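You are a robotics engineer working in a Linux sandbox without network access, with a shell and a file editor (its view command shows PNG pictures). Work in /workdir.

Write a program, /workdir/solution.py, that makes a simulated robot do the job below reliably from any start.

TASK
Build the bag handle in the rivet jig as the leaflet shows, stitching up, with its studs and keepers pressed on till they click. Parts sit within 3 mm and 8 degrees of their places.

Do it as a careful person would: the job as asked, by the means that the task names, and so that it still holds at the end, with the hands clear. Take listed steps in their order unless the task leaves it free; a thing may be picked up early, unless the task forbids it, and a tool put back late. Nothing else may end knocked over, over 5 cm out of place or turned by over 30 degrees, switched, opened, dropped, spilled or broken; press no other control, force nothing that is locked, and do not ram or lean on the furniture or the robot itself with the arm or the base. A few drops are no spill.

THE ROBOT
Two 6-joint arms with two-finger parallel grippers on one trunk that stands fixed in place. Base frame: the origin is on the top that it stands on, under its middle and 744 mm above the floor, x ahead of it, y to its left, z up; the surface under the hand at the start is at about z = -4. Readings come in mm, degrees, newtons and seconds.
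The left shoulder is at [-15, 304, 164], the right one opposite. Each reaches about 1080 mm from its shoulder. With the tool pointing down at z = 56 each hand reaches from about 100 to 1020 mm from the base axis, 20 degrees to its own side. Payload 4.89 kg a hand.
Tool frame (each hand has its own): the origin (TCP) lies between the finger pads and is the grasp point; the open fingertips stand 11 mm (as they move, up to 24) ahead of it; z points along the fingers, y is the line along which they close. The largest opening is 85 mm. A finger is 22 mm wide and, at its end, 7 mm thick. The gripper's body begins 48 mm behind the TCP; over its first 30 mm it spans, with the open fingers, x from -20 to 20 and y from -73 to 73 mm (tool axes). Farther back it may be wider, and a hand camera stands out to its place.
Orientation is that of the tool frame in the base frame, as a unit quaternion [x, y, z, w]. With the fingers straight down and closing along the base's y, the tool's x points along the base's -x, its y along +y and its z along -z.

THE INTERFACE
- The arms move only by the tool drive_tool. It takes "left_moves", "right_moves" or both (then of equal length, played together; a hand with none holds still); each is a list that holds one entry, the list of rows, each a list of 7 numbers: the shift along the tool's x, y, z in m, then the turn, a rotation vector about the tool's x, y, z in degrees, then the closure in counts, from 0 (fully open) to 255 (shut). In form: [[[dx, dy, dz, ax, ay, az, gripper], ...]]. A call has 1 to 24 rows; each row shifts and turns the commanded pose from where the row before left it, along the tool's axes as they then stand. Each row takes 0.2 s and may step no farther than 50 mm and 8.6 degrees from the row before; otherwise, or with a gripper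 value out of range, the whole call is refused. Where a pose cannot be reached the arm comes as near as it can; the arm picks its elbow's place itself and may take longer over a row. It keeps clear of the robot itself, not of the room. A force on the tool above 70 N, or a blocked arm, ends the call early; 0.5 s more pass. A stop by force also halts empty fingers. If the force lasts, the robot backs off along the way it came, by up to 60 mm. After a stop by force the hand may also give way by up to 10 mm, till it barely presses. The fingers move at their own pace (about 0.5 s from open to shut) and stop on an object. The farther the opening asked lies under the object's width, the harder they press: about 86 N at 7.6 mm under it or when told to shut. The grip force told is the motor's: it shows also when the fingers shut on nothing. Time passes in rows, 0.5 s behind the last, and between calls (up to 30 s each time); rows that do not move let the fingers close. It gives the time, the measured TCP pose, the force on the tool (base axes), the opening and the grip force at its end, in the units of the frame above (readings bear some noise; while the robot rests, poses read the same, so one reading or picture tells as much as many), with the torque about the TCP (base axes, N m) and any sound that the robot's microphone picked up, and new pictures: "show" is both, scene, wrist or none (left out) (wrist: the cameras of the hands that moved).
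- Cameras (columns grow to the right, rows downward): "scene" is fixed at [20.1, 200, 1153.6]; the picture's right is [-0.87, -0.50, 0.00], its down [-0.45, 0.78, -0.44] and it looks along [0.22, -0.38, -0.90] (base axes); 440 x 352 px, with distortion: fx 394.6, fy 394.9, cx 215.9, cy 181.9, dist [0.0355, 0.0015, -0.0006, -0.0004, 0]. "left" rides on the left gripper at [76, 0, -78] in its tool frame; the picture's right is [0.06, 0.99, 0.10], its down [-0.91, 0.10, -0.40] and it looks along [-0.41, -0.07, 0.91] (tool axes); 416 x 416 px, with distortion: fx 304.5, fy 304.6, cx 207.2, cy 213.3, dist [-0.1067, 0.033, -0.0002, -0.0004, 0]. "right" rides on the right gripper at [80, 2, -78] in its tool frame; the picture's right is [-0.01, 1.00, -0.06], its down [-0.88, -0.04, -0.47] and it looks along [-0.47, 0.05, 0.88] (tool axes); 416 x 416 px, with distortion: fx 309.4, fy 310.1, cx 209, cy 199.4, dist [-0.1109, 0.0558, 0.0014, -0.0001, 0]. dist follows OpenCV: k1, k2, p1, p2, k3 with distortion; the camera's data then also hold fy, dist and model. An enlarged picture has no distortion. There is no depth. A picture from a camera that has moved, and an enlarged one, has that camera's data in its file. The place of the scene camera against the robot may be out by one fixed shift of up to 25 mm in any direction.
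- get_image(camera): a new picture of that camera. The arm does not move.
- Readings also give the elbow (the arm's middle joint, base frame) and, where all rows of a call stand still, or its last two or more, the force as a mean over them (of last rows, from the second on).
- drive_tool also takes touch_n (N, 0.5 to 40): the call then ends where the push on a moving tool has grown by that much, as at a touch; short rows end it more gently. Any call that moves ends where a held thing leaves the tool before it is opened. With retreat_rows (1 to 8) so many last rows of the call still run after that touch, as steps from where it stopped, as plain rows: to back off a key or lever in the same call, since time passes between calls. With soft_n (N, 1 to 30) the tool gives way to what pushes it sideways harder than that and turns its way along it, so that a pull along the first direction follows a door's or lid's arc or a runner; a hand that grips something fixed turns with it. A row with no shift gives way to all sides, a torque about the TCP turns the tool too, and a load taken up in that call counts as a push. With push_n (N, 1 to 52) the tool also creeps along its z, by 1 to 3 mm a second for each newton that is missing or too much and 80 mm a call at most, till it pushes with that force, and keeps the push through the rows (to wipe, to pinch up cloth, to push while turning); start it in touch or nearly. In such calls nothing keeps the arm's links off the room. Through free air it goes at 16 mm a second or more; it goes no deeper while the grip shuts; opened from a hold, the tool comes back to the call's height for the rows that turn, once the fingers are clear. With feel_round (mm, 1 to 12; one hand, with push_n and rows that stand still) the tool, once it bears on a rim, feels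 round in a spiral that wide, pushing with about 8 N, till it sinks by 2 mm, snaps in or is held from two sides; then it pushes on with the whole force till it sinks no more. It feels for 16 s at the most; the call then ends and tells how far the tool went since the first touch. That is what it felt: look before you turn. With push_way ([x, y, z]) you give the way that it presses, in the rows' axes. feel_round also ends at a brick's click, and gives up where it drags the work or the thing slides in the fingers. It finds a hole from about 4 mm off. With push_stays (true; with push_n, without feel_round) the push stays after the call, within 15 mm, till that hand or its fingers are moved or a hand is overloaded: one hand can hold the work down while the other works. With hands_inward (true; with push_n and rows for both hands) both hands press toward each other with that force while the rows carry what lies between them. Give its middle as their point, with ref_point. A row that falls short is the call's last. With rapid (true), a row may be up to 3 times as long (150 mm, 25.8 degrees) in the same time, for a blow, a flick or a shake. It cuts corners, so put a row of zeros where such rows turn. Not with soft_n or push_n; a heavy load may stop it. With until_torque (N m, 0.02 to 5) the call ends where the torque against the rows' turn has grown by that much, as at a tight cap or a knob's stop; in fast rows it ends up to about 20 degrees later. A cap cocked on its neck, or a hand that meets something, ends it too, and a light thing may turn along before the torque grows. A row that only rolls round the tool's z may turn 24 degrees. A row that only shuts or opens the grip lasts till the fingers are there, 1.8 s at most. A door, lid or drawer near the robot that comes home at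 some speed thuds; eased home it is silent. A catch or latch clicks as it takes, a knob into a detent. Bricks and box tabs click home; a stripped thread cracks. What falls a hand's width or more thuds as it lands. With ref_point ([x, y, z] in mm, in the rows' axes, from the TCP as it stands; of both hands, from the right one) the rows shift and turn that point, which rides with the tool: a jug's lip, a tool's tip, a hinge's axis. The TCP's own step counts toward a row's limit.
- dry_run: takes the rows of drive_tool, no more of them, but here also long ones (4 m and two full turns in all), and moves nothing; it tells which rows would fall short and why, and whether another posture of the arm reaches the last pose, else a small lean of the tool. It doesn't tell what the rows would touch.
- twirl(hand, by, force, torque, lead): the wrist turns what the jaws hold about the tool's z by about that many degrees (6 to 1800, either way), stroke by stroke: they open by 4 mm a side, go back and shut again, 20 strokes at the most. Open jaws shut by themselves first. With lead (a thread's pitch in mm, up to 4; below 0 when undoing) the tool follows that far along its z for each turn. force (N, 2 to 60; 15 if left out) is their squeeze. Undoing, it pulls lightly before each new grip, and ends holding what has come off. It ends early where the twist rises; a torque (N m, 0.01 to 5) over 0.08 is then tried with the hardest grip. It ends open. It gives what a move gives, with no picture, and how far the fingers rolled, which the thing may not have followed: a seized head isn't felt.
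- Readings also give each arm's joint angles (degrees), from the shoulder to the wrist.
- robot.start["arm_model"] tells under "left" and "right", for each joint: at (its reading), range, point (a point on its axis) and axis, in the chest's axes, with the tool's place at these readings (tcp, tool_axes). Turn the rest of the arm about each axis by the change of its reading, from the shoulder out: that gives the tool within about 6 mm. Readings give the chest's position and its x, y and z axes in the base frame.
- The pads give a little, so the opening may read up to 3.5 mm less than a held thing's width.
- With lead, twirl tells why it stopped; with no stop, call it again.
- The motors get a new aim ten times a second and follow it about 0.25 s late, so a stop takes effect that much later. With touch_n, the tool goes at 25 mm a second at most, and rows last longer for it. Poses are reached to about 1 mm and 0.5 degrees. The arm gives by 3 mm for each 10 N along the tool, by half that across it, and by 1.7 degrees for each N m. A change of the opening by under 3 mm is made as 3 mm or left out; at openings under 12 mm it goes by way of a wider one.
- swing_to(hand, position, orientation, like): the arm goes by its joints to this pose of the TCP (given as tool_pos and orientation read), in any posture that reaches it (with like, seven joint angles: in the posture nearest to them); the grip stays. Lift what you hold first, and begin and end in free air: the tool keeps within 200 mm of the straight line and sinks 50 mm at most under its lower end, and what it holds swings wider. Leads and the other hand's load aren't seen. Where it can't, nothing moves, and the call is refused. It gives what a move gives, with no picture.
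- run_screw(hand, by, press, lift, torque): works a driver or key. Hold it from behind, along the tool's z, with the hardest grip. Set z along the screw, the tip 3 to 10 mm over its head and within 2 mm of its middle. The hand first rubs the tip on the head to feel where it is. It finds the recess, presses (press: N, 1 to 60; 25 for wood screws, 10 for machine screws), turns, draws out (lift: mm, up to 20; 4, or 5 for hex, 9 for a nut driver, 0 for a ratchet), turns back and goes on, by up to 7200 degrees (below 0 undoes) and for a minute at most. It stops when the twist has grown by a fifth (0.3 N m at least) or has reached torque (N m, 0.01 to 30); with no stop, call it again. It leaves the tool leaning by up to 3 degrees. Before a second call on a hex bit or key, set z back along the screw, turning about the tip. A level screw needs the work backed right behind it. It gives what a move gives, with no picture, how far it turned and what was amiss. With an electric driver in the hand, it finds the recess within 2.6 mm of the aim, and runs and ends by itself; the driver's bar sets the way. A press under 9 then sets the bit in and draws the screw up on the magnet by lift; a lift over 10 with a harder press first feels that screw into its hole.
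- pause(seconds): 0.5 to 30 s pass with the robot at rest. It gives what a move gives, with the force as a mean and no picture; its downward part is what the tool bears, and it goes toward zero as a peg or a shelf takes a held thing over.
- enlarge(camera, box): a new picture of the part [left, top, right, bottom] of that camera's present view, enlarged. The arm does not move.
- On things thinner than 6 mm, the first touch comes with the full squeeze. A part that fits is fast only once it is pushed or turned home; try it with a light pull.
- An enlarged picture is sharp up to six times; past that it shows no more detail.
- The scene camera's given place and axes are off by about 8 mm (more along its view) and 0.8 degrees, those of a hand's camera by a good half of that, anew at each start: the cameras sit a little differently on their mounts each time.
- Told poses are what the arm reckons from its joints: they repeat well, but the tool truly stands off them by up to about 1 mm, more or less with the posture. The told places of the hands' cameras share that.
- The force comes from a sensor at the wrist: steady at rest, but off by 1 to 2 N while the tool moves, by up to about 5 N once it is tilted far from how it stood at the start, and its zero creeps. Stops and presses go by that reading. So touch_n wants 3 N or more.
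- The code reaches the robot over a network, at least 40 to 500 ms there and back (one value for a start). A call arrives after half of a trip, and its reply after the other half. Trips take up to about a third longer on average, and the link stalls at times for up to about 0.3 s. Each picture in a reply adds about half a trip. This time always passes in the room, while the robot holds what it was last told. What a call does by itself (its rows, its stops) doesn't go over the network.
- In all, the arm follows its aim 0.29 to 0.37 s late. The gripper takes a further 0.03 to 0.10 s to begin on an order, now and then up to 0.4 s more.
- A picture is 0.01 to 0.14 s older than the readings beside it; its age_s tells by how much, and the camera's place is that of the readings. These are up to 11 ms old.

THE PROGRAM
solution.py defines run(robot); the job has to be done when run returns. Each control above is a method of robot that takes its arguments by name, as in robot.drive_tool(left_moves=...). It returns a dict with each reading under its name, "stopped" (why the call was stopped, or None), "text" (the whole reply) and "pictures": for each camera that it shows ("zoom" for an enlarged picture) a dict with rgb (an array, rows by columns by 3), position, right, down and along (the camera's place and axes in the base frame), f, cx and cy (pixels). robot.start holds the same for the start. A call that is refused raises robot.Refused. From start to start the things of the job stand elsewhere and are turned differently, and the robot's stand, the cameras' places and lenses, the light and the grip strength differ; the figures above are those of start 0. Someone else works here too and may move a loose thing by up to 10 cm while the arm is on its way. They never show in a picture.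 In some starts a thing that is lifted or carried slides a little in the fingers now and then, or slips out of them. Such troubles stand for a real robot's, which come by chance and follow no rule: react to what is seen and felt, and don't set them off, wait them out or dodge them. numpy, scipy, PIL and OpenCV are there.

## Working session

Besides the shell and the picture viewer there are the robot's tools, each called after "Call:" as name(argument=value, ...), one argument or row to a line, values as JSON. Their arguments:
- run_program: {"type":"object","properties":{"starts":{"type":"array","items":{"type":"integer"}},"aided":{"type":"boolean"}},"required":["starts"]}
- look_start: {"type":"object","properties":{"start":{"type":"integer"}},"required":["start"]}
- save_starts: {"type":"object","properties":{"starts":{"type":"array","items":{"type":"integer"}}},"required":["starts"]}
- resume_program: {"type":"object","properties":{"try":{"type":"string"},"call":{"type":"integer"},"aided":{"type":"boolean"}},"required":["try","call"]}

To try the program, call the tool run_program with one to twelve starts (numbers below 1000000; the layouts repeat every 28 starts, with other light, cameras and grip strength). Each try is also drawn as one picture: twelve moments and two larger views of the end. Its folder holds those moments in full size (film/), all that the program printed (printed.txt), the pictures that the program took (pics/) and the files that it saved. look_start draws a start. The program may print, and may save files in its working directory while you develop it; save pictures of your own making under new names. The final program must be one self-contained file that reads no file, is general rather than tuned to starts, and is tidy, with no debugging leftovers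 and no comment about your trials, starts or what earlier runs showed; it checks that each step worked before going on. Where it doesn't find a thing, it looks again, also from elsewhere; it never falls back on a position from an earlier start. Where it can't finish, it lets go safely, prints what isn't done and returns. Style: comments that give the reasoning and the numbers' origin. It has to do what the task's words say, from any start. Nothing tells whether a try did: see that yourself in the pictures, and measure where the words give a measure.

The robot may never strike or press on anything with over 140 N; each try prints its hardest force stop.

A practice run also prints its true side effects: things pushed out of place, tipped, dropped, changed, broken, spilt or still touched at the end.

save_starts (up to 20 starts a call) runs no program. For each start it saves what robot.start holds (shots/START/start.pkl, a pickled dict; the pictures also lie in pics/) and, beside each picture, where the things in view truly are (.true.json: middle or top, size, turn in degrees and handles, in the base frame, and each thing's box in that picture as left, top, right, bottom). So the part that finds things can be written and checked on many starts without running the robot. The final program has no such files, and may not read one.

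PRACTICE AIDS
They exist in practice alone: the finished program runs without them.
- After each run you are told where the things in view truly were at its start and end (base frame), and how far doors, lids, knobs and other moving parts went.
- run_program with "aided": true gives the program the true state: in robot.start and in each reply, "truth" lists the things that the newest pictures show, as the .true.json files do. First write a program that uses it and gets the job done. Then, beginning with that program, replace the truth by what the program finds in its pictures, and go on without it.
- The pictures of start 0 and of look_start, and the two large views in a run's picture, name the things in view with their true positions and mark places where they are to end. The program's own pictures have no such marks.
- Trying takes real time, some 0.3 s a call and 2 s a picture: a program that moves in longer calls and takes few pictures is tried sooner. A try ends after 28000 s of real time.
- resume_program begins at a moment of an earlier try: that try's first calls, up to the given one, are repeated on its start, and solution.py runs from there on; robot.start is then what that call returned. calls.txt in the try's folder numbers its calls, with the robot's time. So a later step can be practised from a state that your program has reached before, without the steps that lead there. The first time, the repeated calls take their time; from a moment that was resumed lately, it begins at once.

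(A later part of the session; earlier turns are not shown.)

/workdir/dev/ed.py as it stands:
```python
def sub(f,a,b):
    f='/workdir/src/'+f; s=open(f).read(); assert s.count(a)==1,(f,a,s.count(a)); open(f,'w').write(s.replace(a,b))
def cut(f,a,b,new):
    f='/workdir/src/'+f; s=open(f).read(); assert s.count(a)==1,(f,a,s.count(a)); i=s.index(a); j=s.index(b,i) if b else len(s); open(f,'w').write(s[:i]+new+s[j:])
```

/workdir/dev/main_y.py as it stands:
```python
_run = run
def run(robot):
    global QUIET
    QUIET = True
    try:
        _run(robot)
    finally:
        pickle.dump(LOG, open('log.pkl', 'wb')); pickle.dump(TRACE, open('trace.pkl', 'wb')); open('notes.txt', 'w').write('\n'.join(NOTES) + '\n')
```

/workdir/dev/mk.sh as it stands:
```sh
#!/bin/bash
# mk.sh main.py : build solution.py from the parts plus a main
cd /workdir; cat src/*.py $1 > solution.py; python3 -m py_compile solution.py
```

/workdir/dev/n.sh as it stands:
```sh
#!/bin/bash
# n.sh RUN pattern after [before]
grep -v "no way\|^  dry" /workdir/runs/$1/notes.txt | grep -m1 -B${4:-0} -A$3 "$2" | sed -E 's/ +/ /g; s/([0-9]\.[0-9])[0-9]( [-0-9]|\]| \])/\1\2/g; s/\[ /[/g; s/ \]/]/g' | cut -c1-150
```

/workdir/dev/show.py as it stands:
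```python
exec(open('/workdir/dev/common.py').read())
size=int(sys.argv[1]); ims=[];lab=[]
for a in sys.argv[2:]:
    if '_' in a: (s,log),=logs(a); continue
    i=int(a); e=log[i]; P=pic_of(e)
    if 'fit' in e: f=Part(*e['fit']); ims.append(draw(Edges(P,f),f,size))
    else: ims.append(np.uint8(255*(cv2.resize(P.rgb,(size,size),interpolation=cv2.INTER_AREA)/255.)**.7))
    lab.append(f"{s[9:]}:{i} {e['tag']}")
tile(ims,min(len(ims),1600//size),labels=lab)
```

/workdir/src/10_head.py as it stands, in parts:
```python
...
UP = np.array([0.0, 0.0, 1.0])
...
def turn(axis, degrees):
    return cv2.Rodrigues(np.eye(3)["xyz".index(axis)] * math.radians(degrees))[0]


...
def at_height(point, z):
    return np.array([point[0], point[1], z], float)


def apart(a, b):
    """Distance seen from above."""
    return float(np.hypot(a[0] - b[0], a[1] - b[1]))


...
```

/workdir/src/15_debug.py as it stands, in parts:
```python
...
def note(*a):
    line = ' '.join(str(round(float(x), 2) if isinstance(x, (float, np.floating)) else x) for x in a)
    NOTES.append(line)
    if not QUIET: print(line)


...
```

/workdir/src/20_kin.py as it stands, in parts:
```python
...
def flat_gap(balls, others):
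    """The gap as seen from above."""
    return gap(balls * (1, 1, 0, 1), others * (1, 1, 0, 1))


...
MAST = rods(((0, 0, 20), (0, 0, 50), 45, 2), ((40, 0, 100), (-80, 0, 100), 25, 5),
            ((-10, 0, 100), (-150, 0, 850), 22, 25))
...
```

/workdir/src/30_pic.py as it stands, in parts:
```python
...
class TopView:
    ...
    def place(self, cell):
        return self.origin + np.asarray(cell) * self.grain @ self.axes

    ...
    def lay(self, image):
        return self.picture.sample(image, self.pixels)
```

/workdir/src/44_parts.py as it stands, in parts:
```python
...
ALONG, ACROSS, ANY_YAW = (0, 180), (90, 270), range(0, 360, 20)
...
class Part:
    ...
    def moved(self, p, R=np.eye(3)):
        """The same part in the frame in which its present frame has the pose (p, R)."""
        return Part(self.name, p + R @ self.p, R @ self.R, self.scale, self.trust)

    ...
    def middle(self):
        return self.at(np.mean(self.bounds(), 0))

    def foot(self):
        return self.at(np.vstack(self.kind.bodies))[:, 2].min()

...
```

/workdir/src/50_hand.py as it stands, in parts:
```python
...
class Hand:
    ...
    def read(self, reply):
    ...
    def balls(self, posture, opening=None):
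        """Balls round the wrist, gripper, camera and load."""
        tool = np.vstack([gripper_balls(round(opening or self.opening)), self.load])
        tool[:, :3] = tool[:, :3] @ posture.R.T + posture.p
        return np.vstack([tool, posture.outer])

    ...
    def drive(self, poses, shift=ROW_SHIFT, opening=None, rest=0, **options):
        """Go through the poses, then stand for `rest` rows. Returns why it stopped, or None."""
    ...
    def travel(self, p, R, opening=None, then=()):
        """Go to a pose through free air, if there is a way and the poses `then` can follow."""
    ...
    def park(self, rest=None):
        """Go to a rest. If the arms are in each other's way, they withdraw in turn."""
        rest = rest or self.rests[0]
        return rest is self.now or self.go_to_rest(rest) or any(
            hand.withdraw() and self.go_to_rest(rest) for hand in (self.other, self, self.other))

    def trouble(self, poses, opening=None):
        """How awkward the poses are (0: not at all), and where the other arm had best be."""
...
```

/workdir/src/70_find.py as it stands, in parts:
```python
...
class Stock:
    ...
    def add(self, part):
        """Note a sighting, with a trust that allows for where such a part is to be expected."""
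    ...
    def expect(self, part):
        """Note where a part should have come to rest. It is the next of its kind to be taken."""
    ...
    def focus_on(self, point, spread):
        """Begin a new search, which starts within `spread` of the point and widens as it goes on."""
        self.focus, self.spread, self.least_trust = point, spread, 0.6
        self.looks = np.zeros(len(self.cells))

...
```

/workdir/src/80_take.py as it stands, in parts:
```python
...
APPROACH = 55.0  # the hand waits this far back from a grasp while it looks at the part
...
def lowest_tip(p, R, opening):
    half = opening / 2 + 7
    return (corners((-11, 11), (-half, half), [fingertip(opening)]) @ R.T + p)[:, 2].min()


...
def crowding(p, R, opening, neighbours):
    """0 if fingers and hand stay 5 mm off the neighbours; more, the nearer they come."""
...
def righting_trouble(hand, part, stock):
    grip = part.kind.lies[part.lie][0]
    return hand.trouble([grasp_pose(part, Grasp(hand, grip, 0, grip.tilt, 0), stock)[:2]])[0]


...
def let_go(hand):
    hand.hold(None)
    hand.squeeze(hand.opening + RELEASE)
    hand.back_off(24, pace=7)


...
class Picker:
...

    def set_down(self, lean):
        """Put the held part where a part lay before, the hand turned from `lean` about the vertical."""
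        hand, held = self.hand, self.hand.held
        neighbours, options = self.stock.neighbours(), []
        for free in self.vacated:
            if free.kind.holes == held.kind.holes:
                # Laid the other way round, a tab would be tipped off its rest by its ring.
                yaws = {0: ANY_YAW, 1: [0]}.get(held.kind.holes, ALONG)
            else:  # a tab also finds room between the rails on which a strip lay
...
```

```bash
cd /workdir && cat > /tmp/e.py <<'E'
exec(open('/workdir/dev/ed.py').read())
cut('80_take.py','''    def set_down(self, lean):''',None,'''    def free_places(self, lean):
        """Tool poses, turned from `lean` about the vertical, that lay the held part where one lay."""
        hand, held = self.hand, self.hand.held
        neighbours, options = self.stock.neighbours(), []
        for free in self.vacated:
            if free.kind.holes == held.kind.holes:
                # Laid the other way round, a tab would be tipped off its rest by its ring.
                yaws = {0: ANY_YAW, 1: [0]}.get(held.kind.holes, ALONG)
            else:  # a tab also finds room between the rails on which a strip lay
                yaws = ACROSS if held.name == "tab" and free.kind.holes else []
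            for yaw in np.add(free.yaw, yaws) if flat_gap(free.balls(), neighbours) > 5 else ():
                R = turn("z", yaw) @ lean
                load = held.moved(np.zeros(3), R)
                p = at_height(free.middle() - load.middle(),
                              free.foot() - min(load.foot(), lowest_tip(0, R, hand.opening)))
                cost, rest = hand.trouble([(p, R), (p + APPROACH * UP, R)])
                # Near the jig both hands reach it from all sides, if nothing lies close by.
                cost += crowding(p, R, 45, neighbours) + apart(free.p, hand.jig.middle) / 20
                cost += max(80 - flat_gap(free.balls(), np.vstack([neighbours, MAST[:2]])), 0) / 3
                if load.slant > 45:  # it has yet to be righted, which takes room on one side
                    cost += min(100, *(righting_trouble(either, load.moved(p), self.stock)
                                       for either in self.place.hands))
                if cost < np.inf:
                    options.append((cost, rest, p, R))
        return [option[1:] for option in sorted(options, key=lambda option: option[0])[:30]]

    def set_down(self, lean):
        """Put the held part down at a free place or, if there is none, right where the hand is."""
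        def arrive():
            return any(hand.other.park(rest) and hand.travel(p + APPROACH * UP, R, then=[(p, R)])
                       for rest, p, R in self.free_places(lean))

        hand, held = self.hand, self.hand.held
        if not arrive() and hand.p[2] > hand.jig.table + 150 and hand.park():
            arrive()
        hand.drive([(at_height(hand.p, hand.jig.table + 10), hand.R)], 3, touch_n=4)
        part = held.moved(hand.p, hand.R)
        note("set down", part.name, part.p, part.slant, hand.reply["t"])
        let_go(hand)
        self.stock.expect(part)
        self.stock.focus_on(part.p, 80)


''')
E
python3 /tmp/e.py; dev/n.sh 046_start207 "hover tab" 24 0 | grep -v "^view\|>>" | cut -c1-120; python3 dev/show.py 400 046_start207 $(grep "inspect.*tab" runs/046_start207/notes.txt | awk '{print $2}' | head -4)
```

```text
hover tab 0.93 [188.1 -391.9 14.3] left -8 25 0 (0, 8, -8) t 347.9
inspect 56 tab [186.9 -395.8 14.0] [-1.1 -3.8 -0.2] yaw -4.05 slant 0.0 trust 0.8 0.85 
hover tab 0.85 [186.9 -395.8 14.0] left 7.7 59.5 0 (270, 16, 0) t 353.2
inspect 57 tab [187.5 -396.2 13.7] [0.5 -0.4 -0.2] yaw -0.23 slant 0.01 trust 0.8 0.87 
 grip [0.0 -0.2 0.93] w 0.8 19.0 [-0.9 0.7 2.] [3.4 -8.4 19.0]
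set down tab [299.9 390.0 3.39] 0.1 4 382.5
hover tab 0.91 [251.1 -415.9 14.3] left -8 25 0 (0, 0, 0) t 397.7
inspect 58 tab [249.5 -411.4 14.1] [-1.6 4.55 -0.1] yaw -6.83 slant 0.0 trust 0.9 0.92 
 grip [0.4 -0.4 0.14] w 0.0 16.6 [0.7 1. -0.2] [-7.9 -0.5 21.5]
held 59 [-8.3 0.02 21.6] [-0.4 0.05 0.1] [-0.0 0.37 0.1] trust 0.8 0.8 w 26.3
carry tab -120.0 yaw -179.74 cost 0.7 0.76
held 60 [-8.9 -0.1 22.2] [-0.5 -0.1 0.53] [0.0 -1.7 0.33] trust 0.7 0.83 w 26.3
PLACE tab [0.4 0.25 -0.1] [-0.2 0.3 2.1]
check 61 tab [-0.7 0.36 0.3] turn 0.1 0.04 trust 0.87
hover tab 1.0 [299.9 390.0 3.37] left -8 25 0 (180, -8, 0) t 436.6
inspect 64 tab [299.0 390.3 2.69] [-0.8 0.31 -0.6] yaw 0.07 slant 4.74 trust 0.7 0.89 stray
 bumped [1.3 0.76 6.7] [-0.8 0.3 0.7]
MISHAP the ring tab could not be got between the fingers [309.1 400.8 31.1] 443.4
hover tab 1.0 [299.2 390.4 3.36] right 7.7 59.5 0 (270, 0, 0) t 461.1
```

View /workdir/out/a.png

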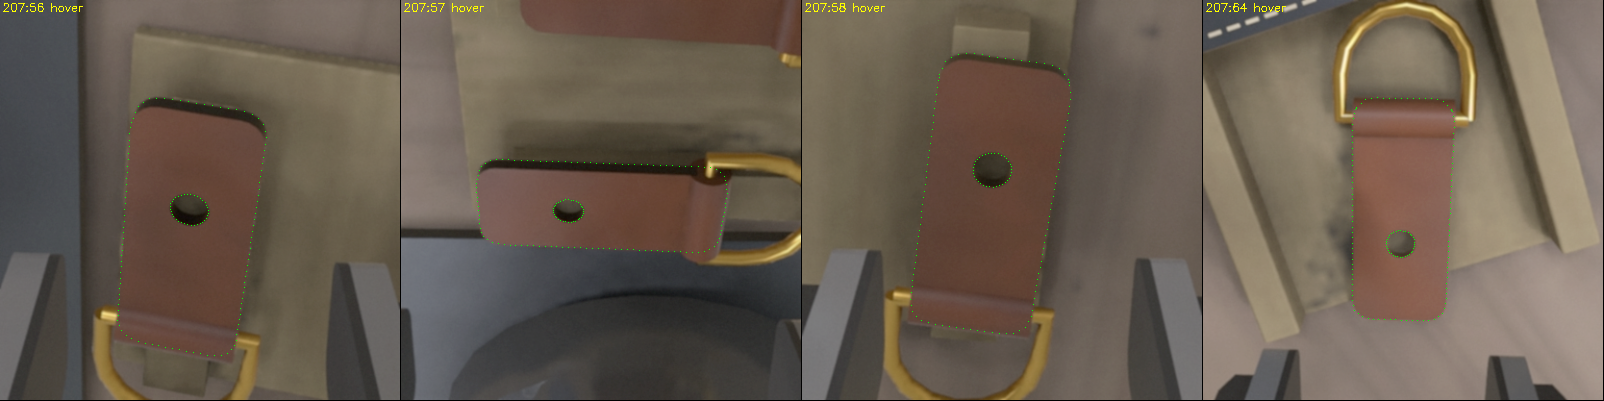

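```bash
cd /workdir && grep -n "def free_places\|def set_down\|def clasp\|stump\|def note_bump" src/*.py | cut -c1-120; grep -n "def grip" -A30 src/80_take.py; grep "inspect 64" -A22 runs/046_start207/notes.txt | grep -v "^view\|>>\|no way" | sed -E 's/ +/ /g' | cut -c1-130
```

```text
src/20_kin.py:62:        stump = cuff + (knuckle - WRIST_SIDE * side - elbow) * FOREARM_END / FOREARM
src/20_kin.py:66:                      and min(stump[2], cuff[2], height) - 38 > TRAVEL_FLOOR)
src/20_kin.py:72:                                    (elbow + FOREARM_SIDE * side, stump, 38, 13))
src/50_hand.py:272:    def clasp(self, width):
src/70_find.py:81:    def note_bump(self, hand, part):
src/80_take.py:351:    def free_places(self, lean):
src/80_take.py:377:    def set_down(self, lean):
269:    def grip(self, part, grasp):
270-        """Close on the part and lift it."""
271-        hand, width = grasp.hand, grasp.grip.width * part.scale
272-        p, R, opening, _ = grasp_pose(part, grasp, self.stock)
273-        self.failed.append((p, R))
274-        touched = (hand.drive([(p - 18 * R[:, 2], R)], 5, opening, rest=1, touch_n=8)
275-                   or hand.drive([(p, R)], 5, touch_n=6))
276-        if touched: note("  bumped", hand.p - p, hand.force)
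277-        if np.linalg.norm(hand.p - p) > 3.8:  # a touch near the end is the ground under the part
278-            hemmed_in = part.kind.holes > 1 or sum(apart(p, old) < 20 for old, _ in self.failed) > 2
279-            if hemmed_in and hand.jig.covers(p, 35) and part.foot() < hand.jig.middle[2] - 4:
280-                part = drag_from_jig(hand, part, part.at(grasp.grip.point))
281-            elif touched:
282-                self.stock.note_bump(hand, part)
283-            raise Mishap(part, "could not be got between the fingers")
284-        hand.clasp(width)
285-        held = part.seen_from(hand.p, hand.R)
286-        note("  grip", hand.p - p, "w", hand.opening - width, hand.reply[hand.name + "_grip_force"], hand.force, held.p)
287-        if not hand.gripping or abs(hand.opening - width) > (1.3 if grasp.grip.final else 4):
288-            raise Mishap(part, "was not gripped as planned")
289-        if grasp.grip.final:
290-            self.failed.pop()
291-        hand.hold(held.moved((0, -held.at(grasp.grip.point)[1], 0)))  # closing centres it
292-        hand.rise(8, pace=4)
293-        hand.drive([(p + 40 * UP - 27 * R[:, 2], R)], shift=20)
294-
295-    def take(self, name, goals):
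296-        """Pick up a part of this kind, the right way up. Returns the hand that holds it."""
297-        for regrips in range(10):
298-            part, grasp = self.find(name, goals)
299-            self.stock.forget(part)
inspect 64 tab [299.08 390.35 2.69] [-0.87 0.31 -0.68] yaw 0.07 slant 4.74 trust 0.76 0.89 stray
 bumped [1.39 0.76 6.71] [-0.8 0.3 0.7]
MISHAP the ring tab could not be got between the fingers [309.1 400.8 31.1] 443.4
hover tab 1.0 [299.2 390.48 3.36] right 7.75 59.5 0 (270, 0, 0) t 461.1
inspect 67 tab [302.22 389.04 0.66] [ 3.01 -1.44 -2.69] yaw -0.55 slant 4.09 trust 0.63 0.88 stray
 grip [ 0.71 -0.02 0.03] w 0.87 19.5 [ 0. -0.2 -0.7] [-0.57 -7.74 16.11]
set down tab [246.81 272.28 3.35] 0.19 3 486.4
hover tab 1.0 [246.82 272.29 3.37] right -8 25 0 (180, 0, 0) t 492.5
inspect 68 tab [246.24 272.55 1.44] [-0.57 0.27 -1.92] yaw 0.43 slant 3.97 trust 0.75 0.91 stray
 grip [0.45 1.13 1.49] w 0.67 17.5 [-0.7 -1.5 3.8] [ 9.42 0.11 22.99]
held 69 [ 7.47 -0.11 22.54] [-1.95 -0.15 -0.45] [-0.06 -0.26 0.54] trust 0.36 0.81 w 26.9
carry tab 120.0 yaw -179.14 cost 12.24 12.24
held 70 [ 7.81 0.27 22.88] [0.34 0.38 0.34] [-0.09 0.36 -0.01] trust 0.81 0.81 w 26.3
PLACE tab [-0.07 0.21 -0.17] [-0.6 -0.1 2.8]
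check 71 tab [0.36 0.28 0.23] turn 0.31 0.28 trust 0.71
hover black 0.76 [307.53 304.13 14.34] left 0 25 0 (180, 0, 0) t 522.9
inspect 72 black [274.8 320.93 13.6 ] [-32.73 16.8 -0.73] yaw 0.57 slant 0.01 trust 0.98 0.98 
hover black 0.98 [274.8 320.93 13.6 ] right 0 25 0 (0, 0, 0) t 534.9
inspect 73 black [275.12 320.87 12.31] [ 0.32 -0.06 -1.29] yaw -0.15 slant 0.01 trust 0.96 0.96 
```

```bash
cd /workdir && cat > /tmp/e.py <<'E'
exec(open('/workdir/dev/ed.py').read())
sub('80_take.py','''        if np.linalg.norm(hand.p - p) > 3.8:  # a touch near the end is the ground under the part
''','''        # A touch near the end is the ground under the part; a tab's height is known least well.
        if np.linalg.norm(hand.p - p) > (7 if part.name == "tab" else 3.8):
''')
E
python3 /tmp/e.py; dev/mk.sh dev/main_y.py
```

```text
(no output)
```

Call:
run_program(
  starts=[219,220,221,222,223,224,225,226],
)

```text
start 219: the program ran to its end; ended at 823 s after 542 calls; force stops 0; side effects: none; picture: runs/047_start219/film.png
truly, at the start (base frame, mm): stitched black top strip middle [311.0, 398.0, 12.0], turned -147.0 degrees; red core strip middle [286.0, 447.0, 12.0], turned 37.0 degrees; beige lining strip middle [343.0, 343.0, 12.0], turned 27.0 degrees; brown ring tab middle [218.0, -302.0, 10.0], turned -71.0 degrees; brown ring tab middle [272.0, -287.0, 11.0], turned -86.0 degrees; brass rivet post middle [399.0, 1.0, 0.0], turned -68.0 degrees; brass rivet post middle [416.0, -342.0, 0.0], turned -95.0 degrees; brass keeper middle [510.0, -381.0, -4.0], turned -111.0 degrees; brass keeper middle [458.0, -230.0, -4.0], turned 123.0 degrees; silver dome stud middle [407.0, -75.0, -3.0], turned 118.0 degrees; silver dome stud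 middle [327.0, -311.0, -3.0], turned 31.0 degrees; leaflet middle [634.0, 25.0, 123.0], turned -90.0 degrees
truly, at the end (base frame, mm): stitched black top strip middle [267.0, 27.0, 13.0], turned 91.0 degrees; red core strip middle [268.0, 27.0, 17.0], turned 91.0 degrees; beige lining strip middle [268.0, 27.0, 20.0], turned -89.0 degrees; brown ring tab middle [269.0, -104.0, 17.0], turned -89.0 degrees; brown ring tab middle [266.0, 159.0, 17.0], turned 91.0 degrees; brass keeper middle [267.0, 109.0, 19.0], turned -89.0 degrees; brass keeper middle [269.0, -55.0, 19.0], turned 91.0 degrees; silver dome stud middle [266.0, 139.0, 28.0], turned -152.0 degrees; leather rest middle [315.0, 395.0, 1.0], turned -63.0 degrees; tab rest middle [241.0, -286.0, 0.0], turned -86.0 degrees
The handle is built; all studs and keepers have clicked.

start 220: the program ran to its end; ended at 1524 s after 874 calls; force stops 0; side effects: none; picture: runs/047_start220/film.png
truly, at the start (base frame, mm): stitched black top strip middle [333.0, 507.0, 16.0], turned -174.0 degrees; red core strip middle [333.0, 576.0, 16.0], turned 22.0 degrees; beige lining strip middle [336.0, 446.0, 16.0], turned 12.0 degrees; brown ring tab middle [275.0, -224.0, 17.0], turned -31.0 degrees; brown ring tab middle [321.0, -185.0, 17.0], turned -50.0 degrees; brass rivet post middle [533.0, -207.0, 7.0], turned 129.0 degrees; brass keeper middle [373.0, 52.0, 3.0], turned 109.0 degrees; brass keeper middle [314.0, 282.0, 3.0], turned 144.0 degrees; silver dome stud middle [338.0, -340.0, 4.0], turned 17.0 degrees; leaflet middle [583.0, 199.0, 140.0], turned -79.0 degrees
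truly, at the end (base frame, mm): stitched black top strip middle [250.0, 133.0, 22.0], turned 99.0 degrees; red core strip middle [250.0, 133.0, 25.0], turned -80.0 degrees; beige lining strip middle [335.0, 445.0, 16.0], turned 12.0 degrees; brown ring tab middle [274.0, -10.0, 25.0], turned -79.0 degrees; brown ring tab middle [227.0, 277.0, 25.0], turned 99.0 degrees; brass rivet post middle [231.0, 256.0, 27.0], turned -177.0 degrees; brass rivet post middle [241.0, 190.0, 27.0], turned -137.0 degrees; brass rivet post middle [259.0, 77.0, 27.0], turned 21.0 degrees; brass rivet post middle [250.0, 133.0, 27.0], turned -180.0 degrees; brass rivet post middle [270.0, 11.0, 27.0], turned 55.0 degrees; brass keeper middle [373.0, 52.0, 3.0], turned 109.0 degrees; brass keeper middle [314.0, 282.0, 3.0], turned 144.0 degrees; silver dome stud middle [338.0, -340.0, 4.0], turned 17.0 degrees; silver dome stud middle [366.0, 217.0, 4.0], turned 135.0 degrees; silver dome stud middle [351.0, 101.0, 4.0], turned -151.0 degrees; silver dome stud middle [126.0, 181.0, 4.0], turned 122.0 degrees
Trying again: the rivet post was not gripped as planned.
Trying again: the ring tab is no longer in its seat.
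Trying again: the ring tab is no longer in its seat.
Trying again: the beige strip could not be got between the fingers.
Trying again: the ring tab is no longer in its seat.
Trying again: the beige strip was not gripped as planned.
Trying again: the beige strip could not be got between the fingers.
Trying again: the beige strip could not be got between the fingers.
Trying again: the ring tab is no longer in its seat.
Trying again: the ring tab is no longer in its seat.
Trying again: the ring tab is no longer in its seat.
Trying again: the ring tab is no longer in its seat.
Trying again: the ring tab is no longer in its seat.
The handle is not finished: the ring tab is no longer in its seat. Still to be fitted: 1 x ring tab, 1 x beige strip, 5 x dome stud, 2 x keeper.

start 221: the program ran to its end; ended at 798 s after 512 calls; force stops 0; side effects: none; picture: runs/047_start221/film.png
truly, at the start (base frame, mm): stitched black top strip middle [541.0, 396.0, 18.0], turned -12.0 degrees; red core strip middle [537.0, 455.0, 18.0], turned -10.0 degrees; beige lining strip middle [541.0, 338.0, 18.0], turned -8.0 degrees; brown ring tab middle [305.0, -165.0, 17.0], turned -95.0 degrees; brown ring tab middle [366.0, -168.0, 17.0], turned -97.0 degrees; brass rivet post middle [189.0, 67.0, 8.0], turned 22.0 degrees; brass rivet post middle [490.0, -5.0, 8.0], turned -82.0 degrees; brass rivet post middle [363.0, -40.0, 8.0], turned 69.0 degrees; brass rivet post middle [225.0, 197.0, 8.0], turned 59.0 degrees; brass keeper middle [465.0, 93.0, 4.0], turned 69.0 degrees; brass keeper middle [350.0, -326.0, 4.0], turned 144.0 degrees; silver dome stud middle [263.0, 210.0, 5.0], turned -135.0 degrees; silver dome stud middle [344.0, -277.0, 5.0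], turned -64.0 degrees; silver dome stud middle [195.0, -257.0, 5.0], turned -171.0 degrees; leather rest middle [540.0, 394.0, 7.0], turned -92.0 degrees; leaflet middle [643.0, 15.0, 124.0], turned -98.0 degrees
truly, at the end (base frame, mm): stitched black top strip middle [316.0, 148.0, 23.0], turned -98.0 degrees; beige lining strip middle [315.0, 148.0, 31.0], turned -98.0 degrees; brown ring tab middle [294.0, -2.0, 27.0], turned -98.0 degrees; brown ring tab middle [338.0, 298.0, 27.0], turned 82.0 degrees; brass rivet post middle [307.0, 89.0, 29.0], turned 20.0 degrees; brass rivet post middle [315.0, 148.0, 29.0], turned -59.0 degrees; brass rivet post middle [324.0, 207.0, 29.0], turned 79.0 degrees; brass rivet post middle [297.0, 19.0, 29.0], turned 55.0 degrees; brass keeper middle [302.0, 54.0, 29.0], turned 82.0 degrees; brass keeper middle [329.0, 242.0, 29.0], turned -99.0 degrees; silver dome stud middle [297.0, 19.0, 40.0], turned -138.0 degrees; silver dome stud middle [315.0, 148.0, 40.0], turned -9.0 degrees; silver dome stud middle [335.0, 277.0, 40.0], turned -43.0 degrees; silver dome stud middle [324.0, 207.0, 40.0], turned 128.0 degrees; silver dome stud middle [307.0, 89.0, 40.0], turned -145.0 degrees; leather rest middle [540.0, 394.0, 7.0], turned -92.0 degrees
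The handle is built; all studs and keepers have clicked.

start 222: the program ran to its end; ended at 1112 s after 574 calls; force stops 0; side effects: none; picture: runs/047_start222/film.png
truly, at the start (base frame, mm): beige lining strip middle [288.0, 278.0, 18.0], turned 160.0 degrees; red core strip middle [310.0, 332.0, 18.0], turned -33.0 degrees; stitched black top strip middle [262.0, 236.0, 18.0], turned 164.0 degrees; brown ring tab middle [208.0, -316.0, 18.0], turned -85.0 degrees; brown ring tab middle [267.0, -311.0, 18.0], turned -85.0 degrees; brass rivet post middle [28.0, -154.0, 7.0], turned -5.0 degrees; brass rivet post middle [327.0, -230.0, 7.0], turned -150.0 degrees; brass rivet post middle [228.0, -480.0, 7.0], turned -154.0 degrees; brass keeper middle [158.0, -358.0, 3.0], turned -73.0 degrees; brass keeper middle [49.0, -212.0, 3.0], turned -12.0 degrees; silver dome stud middle [265.0, 101.0, 4.0], turned 110.0 degrees; silver dome stud middle [308.0, -93.0, 4.0], turned 15.0 degrees; silver dome stud middle [304.0, -412.0, 4.0], turned 22.0 degrees; silver dome stud middle [274.0, -78.0, 4.0], turned 41.0 degrees; leaflet middle [543.0, -94.0, 135.0], turned -89.0 degrees; tab rest middle [237.0, -310.0, 7.0], turned -85.0 degrees
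truly, at the end (base frame, mm): beige lining strip middle [182.0, -19.0, 21.0], turned 86.0 degrees; red core strip middle [182.0, -19.0, 24.0], turned -93.0 degrees; stitched black top strip middle [182.0, -18.0, 28.0], turned 86.0 degrees; brown ring tab middle [190.0, 118.0, 24.0], turned 86.0 degrees; brown ring tab middle [173.0, -156.0, 24.0], turned -94.0 degrees; brass keeper middle [188.0, 67.0, 26.0], turned -94.0 degrees; brass keeper middle [177.0, -104.0, 26.0], turned -94.0 degrees; silver dome stud middle [182.0, -19.0, 36.0], turned 92.0 degrees; silver dome stud middle [179.0, -72.0, 36.0], turned 32.0 degrees; silver dome stud middle [190.0, 98.0, 36.0], turned 177.0 degrees; silver dome stud middle [186.0, 35.0, 36.0], turned -2.0 degrees; silver dome stud middle [175.0, -136.0, 36.0], turned -28.0 degrees; leather rest middle [287.0, 283.0, 7.0], turned -116.0 degrees; tab rest middle [237.0, -311.0, 7.0], turned -85.0 degrees; leaflet middle [543.0, -94.0, 135.0], turned -89.0 degrees
Trying again: the dome stud slipped out of the fingers.
The handle is built; all studs and keepers have clicked.

start 223: the program ran to its end; ended at 1427 s after 760 calls; force stops 0; side effects: none; picture: runs/047_start223/film.png
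truly, at the start (base frame, mm): beige lining strip middle [344.0, 334.0, 15.0], turned 160.0 degrees; red core strip middle [372.0, 388.0, 15.0], turned -32.0 degrees; stitched black top strip middle [326.0, 265.0, 15.0], turned -19.0 degrees; brown ring tab middle [26.0, -132.0, 15.0], turned -92.0 degrees; brown ring tab middle [92.0, -148.0, 15.0], turned -80.0 degrees; brass keeper middle [226.0, -384.0, 1.0], turned 93.0 degrees; silver dome stud middle [344.0, -158.0, 2.0], turned 7.0 degrees; silver dome stud middle [290.0, -147.0, 2.0], turned 88.0 degrees; silver dome stud middle [304.0, -44.0, 2.0], turned 166.0 degrees; leaflet middle [584.0, -28.0, 136.0], turned -105.0 degrees
truly, at the end (base frame, mm): beige lining strip middle [217.0, -28.0, 18.0], turned 76.0 degrees; stitched black top strip middle [217.0, -28.0, 25.0], turned -104.0 degrees; brown ring tab middle [250.0, 98.0, 21.0], turned 76.0 degrees; brown ring tab middle [186.0, -154.0, 21.0], turned -104.0 degrees; brass rivet post middle [230.0, 22.0, 23.0], turned -114.0 degrees; brass rivet post middle [190.0, -136.0, 23.0], turned -105.0 degrees; brass rivet post middle [205.0, -77.0, 23.0], turned 99.0 degrees; brass keeper middle [237.0, 51.0, 23.0], turned 76.0 degrees; brass keeper middle [198.0, -106.0, 23.0], turned 76.0 degrees; silver dome stud middle [217.0, -28.0, 33.0], turned 32.0 degrees; silver dome stud middle [245.0, 80.0, 33.0], turned 2.0 degrees; silver dome stud middle [205.0, -77.0, 33.0], turned 102.0 degrees; silver dome stud middle [190.0, -136.0, 33.0], turned 112.0 degrees; silver dome stud middle [230.0, 22.0, 33.0], turned -23.0 degrees; leather rest middle [345.0, 328.0, 5.0], turned -110.0 degrees
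Trying again: the rivet post slipped out of the fingers.
Trying again: the rivet post slipped out of the fingers.
Trying again: the rivet post slipped out of the fingers.
The handle is built; all studs and keepers have clicked.

start 224: the program ran to its end; ended at 824 s after 502 calls; force stops 0; side effects: none; picture: runs/047_start224/film.png
truly, at the start (base frame, mm): beige lining strip middle [420.0, 214.0, 17.0], turned 50.0 degrees; red core strip middle [346.0, 316.0, 17.0], turned -127.0 degrees; stitched black top strip middle [384.0, 266.0, 17.0], turned -137.0 degrees; brown ring tab middle [317.0, -383.0, 15.0], turned -98.0 degrees; brown ring tab middle [379.0, -392.0, 15.0], turned -98.0 degrees; brass rivet post middle [468.0, -329.0, 5.0], turned -49.0 degrees; brass rivet post middle [407.0, -88.0, 5.0], turned -83.0 degrees; brass keeper middle [390.0, -241.0, 2.0], turned -147.0 degrees; brass keeper middle [304.0, -513.0, 2.0], turned -131.0 degrees; silver dome stud middle [367.0, 110.0, 2.0], turned -179.0 degrees; silver dome stud middle [512.0, -419.0, 2.0], turned 68.0 degrees; silver dome stud middle [478.0, -237.0, 2.0], turned 97.0 degrees; leaflet middle [637.0, -40.0, 119.0], turned -89.0 degrees; tab rest middle [348.0, -385.0, 4.0], turned -98.0 degrees; leather rest middle [382.0, 266.0, 5.0], turned -55.0 degrees
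truly, at the end (base frame, mm): stitched black top strip middle [310.0, -70.0, 27.0], turned -90.0 degrees; brown ring tab middle [311.0, -213.0, 23.0], turned -90.0 degrees; brown ring tab middle [310.0, 70.0, 23.0], turned 90.0 degrees; brass rivet post middle [310.0, -15.0, 25.0], turned 7.0 degrees; brass rivet post middle [311.0, -192.0, 25.0], turned 154.0 degrees; brass keeper middle [310.0, -158.0, 25.0], turned -90.0 degrees; brass keeper middle [310.0, 19.0, 25.0], turned -90.0 degrees; silver dome stud middle [310.0, -15.0, 36.0], turned 91.0 degrees; silver dome stud middle [310.0, 51.0, 36.0], turned 110.0 degrees; silver dome stud middle [310.0, -126.0, 36.0], turned 158.0 degrees; silver dome stud middle [310.0, -71.0, 36.0], turned 113.0 degrees; tab rest middle [348.0, -385.0, 4.0], turned -98.0 degrees; leather rest middle [382.0, 266.0, 5.0], turned -55.0 degrees
The handle is built; all studs and keepers have clicked.

start 225: the program ran to its end; ended at 1044 s after 612 calls; force stops 0; side effects: none; picture: runs/047_start225/film.png
truly, at the start (base frame, mm): stitched black top strip middle [231.0, 293.0, 12.0], turned -159.0 degrees; red core strip middle [209.0, 345.0, 12.0], turned -162.0 degrees; beige lining strip middle [249.0, 229.0, 12.0], turned 13.0 degrees; brown ring tab middle [311.0, -393.0, 12.0], turned -64.0 degrees; brown ring tab middle [367.0, -355.0, 12.0], turned -63.0 degrees; brass rivet post middle [385.0, -91.0, 2.0], turned -113.0 degrees; brass rivet post middle [414.0, -452.0, 2.0], turned -13.0 degrees; brass rivet post middle [279.0, -551.0, 2.0], turned 115.0 degrees; brass rivet post middle [613.0, -335.0, 2.0], turned -150.0 degrees; brass rivet post middle [231.0, -321.0, 2.0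], turned 23.0 degrees; brass keeper middle [335.0, 115.0, -2.0], turned 4.0 degrees; brass keeper middle [557.0, -408.0, -2.0], turned 5.0 degrees; silver dome stud middle [359.0, -152.0, -1.0], turned -131.0 degrees; silver dome stud middle [422.0, -230.0, -1.0], turned 172.0 degrees; silver dome stud middle [541.0, -309.0, -1.0], turned 142.0 degrees; silver dome stud middle [463.0, -111.0, -1.0], turned 56.0 degrees
truly, at the end (base frame, mm): stitched black top strip middle [282.0, -66.0, 17.0], turned -78.0 degrees; red core strip middle [282.0, -66.0, 21.0], turned -78.0 degrees; beige lining strip middle [282.0, -66.0, 24.0], turned -78.0 degrees; brown ring tab middle [252.0, 78.0, 21.0], turned 102.0 degrees; brown ring tab middle [312.0, -211.0, 21.0], turned -78.0 degrees; brass rivet post middle [257.0, 57.0, 22.0], turned -22.0 degrees; brass rivet post middle [270.0, -10.0, 22.0], turned -101.0 degrees; brass keeper middle [300.0, -157.0, 23.0], turned -78.0 degrees; brass keeper middle [263.0, 24.0, 23.0], turned 102.0 degrees; silver dome stud middle [257.0, 57.0, 33.0], turned 135.0 degrees; silver dome stud middle [294.0, -123.0, 33.0], turned -136.0 degrees; silver dome stud middle [308.0, -190.0, 33.0], turned 143.0 degrees; silver dome stud middle [270.0, -10.0, 33.0], turned 80.0 degrees; silver dome stud middle [282.0, -67.0, 33.0], turned -30.0 degrees; tab rest middle [338.0, -367.0, 1.0], turned -63.0 degrees; leather rest middle [229.0, 289.0, 1.0], turned -72.0 degrees
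Trying again: the rivet post was not gripped as planned.
Trying again: the core strip slipped out of the fingers.
The handle is built; all studs and keepers have clicked.

start 226: the program ran to its end; ended at 731 s after 521 calls; force stops 0; side effects: none; picture: runs/047_start226/film.png
truly, at the start (base frame, mm): stitched black top strip middle [464.0, 376.0, 20.0], turned -174.0 degrees; red core strip middle [467.0, 432.0, 20.0], turned 1.0 degrees; beige lining strip middle [462.0, 313.0, 20.0], turned 177.0 degrees; brown ring tab middle [249.0, -215.0, 19.0], turned -93.0 degrees; brown ring tab middle [314.0, -210.0, 19.0], turned -99.0 degrees; brass rivet post middle [516.0, -146.0, 10.0], turned 62.0 degrees; brass keeper middle [359.0, -263.0, 6.0], turned 83.0 degrees; brass keeper middle [136.0, -180.0, 6.0], turned 57.0 degrees; silver dome stud middle [111.0, 11.0, 6.0], turned 100.0 degrees; silver dome stud middle [464.0, 117.0, 6.0], turned 97.0 degrees; silver dome stud middle [385.0, -37.0, 6.0], turned -23.0 degrees; silver dome stud middle [425.0, 51.0, 6.0], turned 13.0 degrees; leaflet middle [654.0, -23.0, 125.0], turned -95.0 degrees; leather rest middle [462.0, 375.0, 9.0], turned -94.0 degrees
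truly, at the end (base frame, mm): beige lining strip middle [305.0, 79.0, 32.0], turned 86.0 degrees; brown ring tab middle [315.0, 228.0, 29.0], turned 86.0 degrees; brown ring tab middle [294.0, -71.0, 29.0], turned -94.0 degrees; brass rivet post middle [313.0, 207.0, 30.0], turned 154.0 degrees; brass rivet post middle [296.0, -50.0, 30.0], turned 113.0 degrees; brass rivet post middle [301.0, 19.0, 30.0], turned 9.0 degrees; brass rivet post middle [305.0, 78.0, 30.0], turned 120.0 degrees; brass keeper middle [311.0, 172.0, 31.0], turned 86.0 degrees; brass keeper middle [299.0, -15.0, 31.0], turned 86.0 degrees; silver dome stud middle [313.0, 207.0, 42.0], turned 126.0 degrees; silver dome stud middle [301.0, 19.0, 42.0], turned 114.0 degrees; silver dome stud middle [305.0, 78.0, 42.0], turned -7.0 degrees; silver dome stud middle [309.0, 138.0, 42.0], turned -162.0 degrees; leather rest middle [462.0, 375.0, 9.0], turned -94.0 degrees; tab rest middle [283.0, -202.0, 8.0], turned -99.0 degrees
Trying again: the rivet post was not gripped as planned.
The handle is built; all studs and keepers have clicked.
```

```bash
cd /workdir && dev/n.sh 047_start220 "hover tab" 70 0 | grep -v "^view\|>>" | cut -c1-120; python3 dev/show.py 400 047_start220 $(grep "^check.* tab" runs/047_start220/notes.txt | awk '{print $2}' | head -8)
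```

```text
hover tab 0.94 [255.3 -212.0 16.1] right -8 25 0 (0, 0, 0) t 498.8
inspect 65 tab [256.9 -212.8 15.7] [1.6 -0.7 -0.3] yaw -5.81 slant 0.01 trust 0.8 0.86 
 grip [0.3 0.11 0.9] w -0.1 25.0 [2.2 1.7 3.3] [-7.8 -0.3 22.4]
held 66 [-8.6 0.29 22.3] [-0.8 0.3 -0.0] [0.0 0.42 -0.5] trust 0.8 0.85 w 25.9
carry tab -120.0 yaw 179.48 cost 9.1 9.16
held 67 [-10. -0.1 22.9] [-1.3 -0.4 0.63] [0.0 -2.8 0.2] trust 0.6 0.84 w 25.9
PLACE tab [-0.0 0.37 -0.3] [0.3 -0.1 2.4]
check 68 tab [-1.8 0.5 0.1] turn 0.1 0.14 trust 0.82
hover tab 0.92 [308.8 -167.1 16.1] right -8 25 0 (0, 0, 0) t 529.4
inspect 69 tab [305.0 -171.7 15.8] [-3.8 -4.5 -0.3] yaw 7.94 slant 0.01 trust 0.8 0.89 
 grip [-0.1 0. 0.0] w -0.1 25.2 [1.1 0.4 1.1] [-8.3 0.07 21.5]
held 70 [-8.5 -0.2 21.6] [-0.1 -0.2 0.17] [-0.0 -1.1 -0.0] trust 0.8 0.82 w 25.9
carry tab 120.0 yaw 0.24 cost 15.2 15.27
held 71 [-8.9 -0.2 21.6] [-0.3 -0. -0.0] [0.0 -1.0 0.22] trust 0.7 0.73 w 25.9
PLACE tab [-0.1 0.98 0.7] [0.4 -0.1 4.6]
check 72 tab [0.7 0.0 0.28] turn 0.4 0.3 trust 0.81
hover beige 0.75 [336.8 447.9 16.1] left 0 25 0 (0, 0, 0) t 572.1
inspect 73 beige [335.8 445.8 13.6] [-0.9 -2.1 -2.4] yaw 0.38 slant 0.01 trust 1.0 1.0 
 grip [-0.2 0.24 0.4] w -0.1 25.9 [0. 0.4 -0.7] [-0.2 -0.3 21.8]
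held 74 [-0.2 0.03 21.7] [-0. 0.0 -0.1] [-0.0 0.22 -0.0] trust 0.8 0.89 w 25.9
check 75 core [0.3 0.7 -0.0] turn 0.0 0.02 trust 0.75
check 76 tab [-1.5 0.6 -0.2] turn 0.3 0.33 trust 0.72
check 77 tab [0. 0. 0.] turn 0.0 0.0 trust 0.0
check 78 tab [0. 0. 0.] turn 0.0 0.0 trust 0.0
check 79 tab [0. 0. 0.] turn 0.0 0.0 trust 0.0
MISHAP the ring tab is no longer in its seat [388.6 424.3 334.5] 585.1
set down beige [389.2 426.1 16.1] 0.2 622.5
hover tab 1.0 [230.5 256.7 24.6] left -8 25 0 (0, 0, 0) t 655.7
inspect 82 tab [229.1 257.5 24.1] [-1.4 0.81 -0.4] yaw 0.41 slant 0.0 trust 0.7 0.78 stray
 grip [-0.1 0.15 -0.0] w -0.1 25.1 [0.3 0.8 -0.7] [-8.1 -0.0 23.2]
held 83 [-8.3 0.11 23.9] [-0.2 0.13 0.6] [-0.0 -1.2 0.03] trust 0.8 0.85 w 25.9
carry tab 120.0 yaw 0.21 cost 1.8 1.86
held 84 [-8.6 -0.2 24.2] [-0.2 -0.3 0.38] [-0.0 -0.2 -0.1] trust 0.7 0.78 w 25.9
PLACE tab [0.2 0.4 0.2] [0.3 0.1 -1.2]
check 85 tab [-0.4 -0.3 0.1] turn 0.2 0.25 trust 0.82
hover beige 1.0 [389.2 426.1 15.5] left 0 25 0 (0, 0, 0) t 685.3
inspect 86 beige [394.6 415.3 -3.2] [5.4 -10.8 -18.7] yaw 3.22 slant 0.45 trust 0.3 1.0 stray
hover beige 1.0 [394.6 415.3 -3.2] left -75 25 0 (0, 0, 0) t 689.0
inspect 87 beige [394.8 415.4 -3.3] [0.1 0.15 -0.1] yaw 0.03 slant 0.45 trust 1.0 1.0 stray
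 grip [0.0 -0.1 0.82] w -0.1 18.1 [-1.5 0.7 2.5] [-78.0 -0.0 23.9]
held 88 [-77.9 0.48 23.8] [0.1 0.75 -0.0] [0.0 0.02 -0.3] trust 0.8 0.88 w 25.9
check 89 core [0.4 0.47 -0.0] turn 0.1 0.11 trust 0.75
check 90 tab [-1.5 0.15 -0.1] turn 0.3 0.38 trust 0.72
check 91 tab [0. 0. 0.] turn 0.0 0.0 trust 0.0
check 92 tab [0. 0. 0.] turn 0.0 0.0 trust 0.0
check 93 tab [0. 0. 0.] turn 0.0 0.0 trust 0.0
MISHAP the ring tab is no longer in its seat [388.8 425.5 334.9] 703.3
set down beige [459.6 458.5 14.4] 0.2 740.5
hover tab 1.0 [229.4 256.7 23.9] left -8 25 0 (180, 0, 0) t 766.4
inspect 96 tab [229.6 257.0 23.9] [0.2 0.33 0.0] yaw -0.11 slant 0.0 trust 0.7 0.78 stray
 grip [-0.1 -0.2 -0.1] w -0.0 26.0 [-0.7 -0.1 -0.2] [8.5 0.35 23.3]
held 97 [9.0 0.05 23.7] [0.5 0.0 0.46] [-0.0 -0.0 0.09] trust 0.7 0.73 w 25.9
carry tab 120.0 yaw -179.86 cost 1.1 1.16
held 98 [8.6 0.11 24.0] [-0.3 0.06 0.2] [-0.0 -0.1 0.05] trust 0.8 0.83 w 25.9
PLACE tab [-0.1 0.07 -0.8] [-0.9 0.7 0.6]
check 99 tab [0.2 -0.2 0.05] turn 0.1 0.1 trust 0.82
hover beige 1.0 [459.6 458.5 14.4] left -75 25 0 (0, 0, 0) t 797.4
inspect 100 beige [465.3 444.9 -3.8] [5.7 -13.5 -18.1] yaw 4.19 slant 1.16 trust 0.1 1.0 stray
hover beige 1.0 [465.3 444.9 -3.8] left -100 25 0 (0, 0, 0) t 800.8
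inspect 101 beige [464.9 445.1 -3.6] [-0.4 0.2 0.15] yaw 0.01 slant 1.16 trust 0.9 0.99 stray
 bumped [0.4 0.24 16.7] [-0.3 0. -0.1]
MISHAP the beige strip could not be got between the fingers [374.6 394.7 37.] 806.8
```

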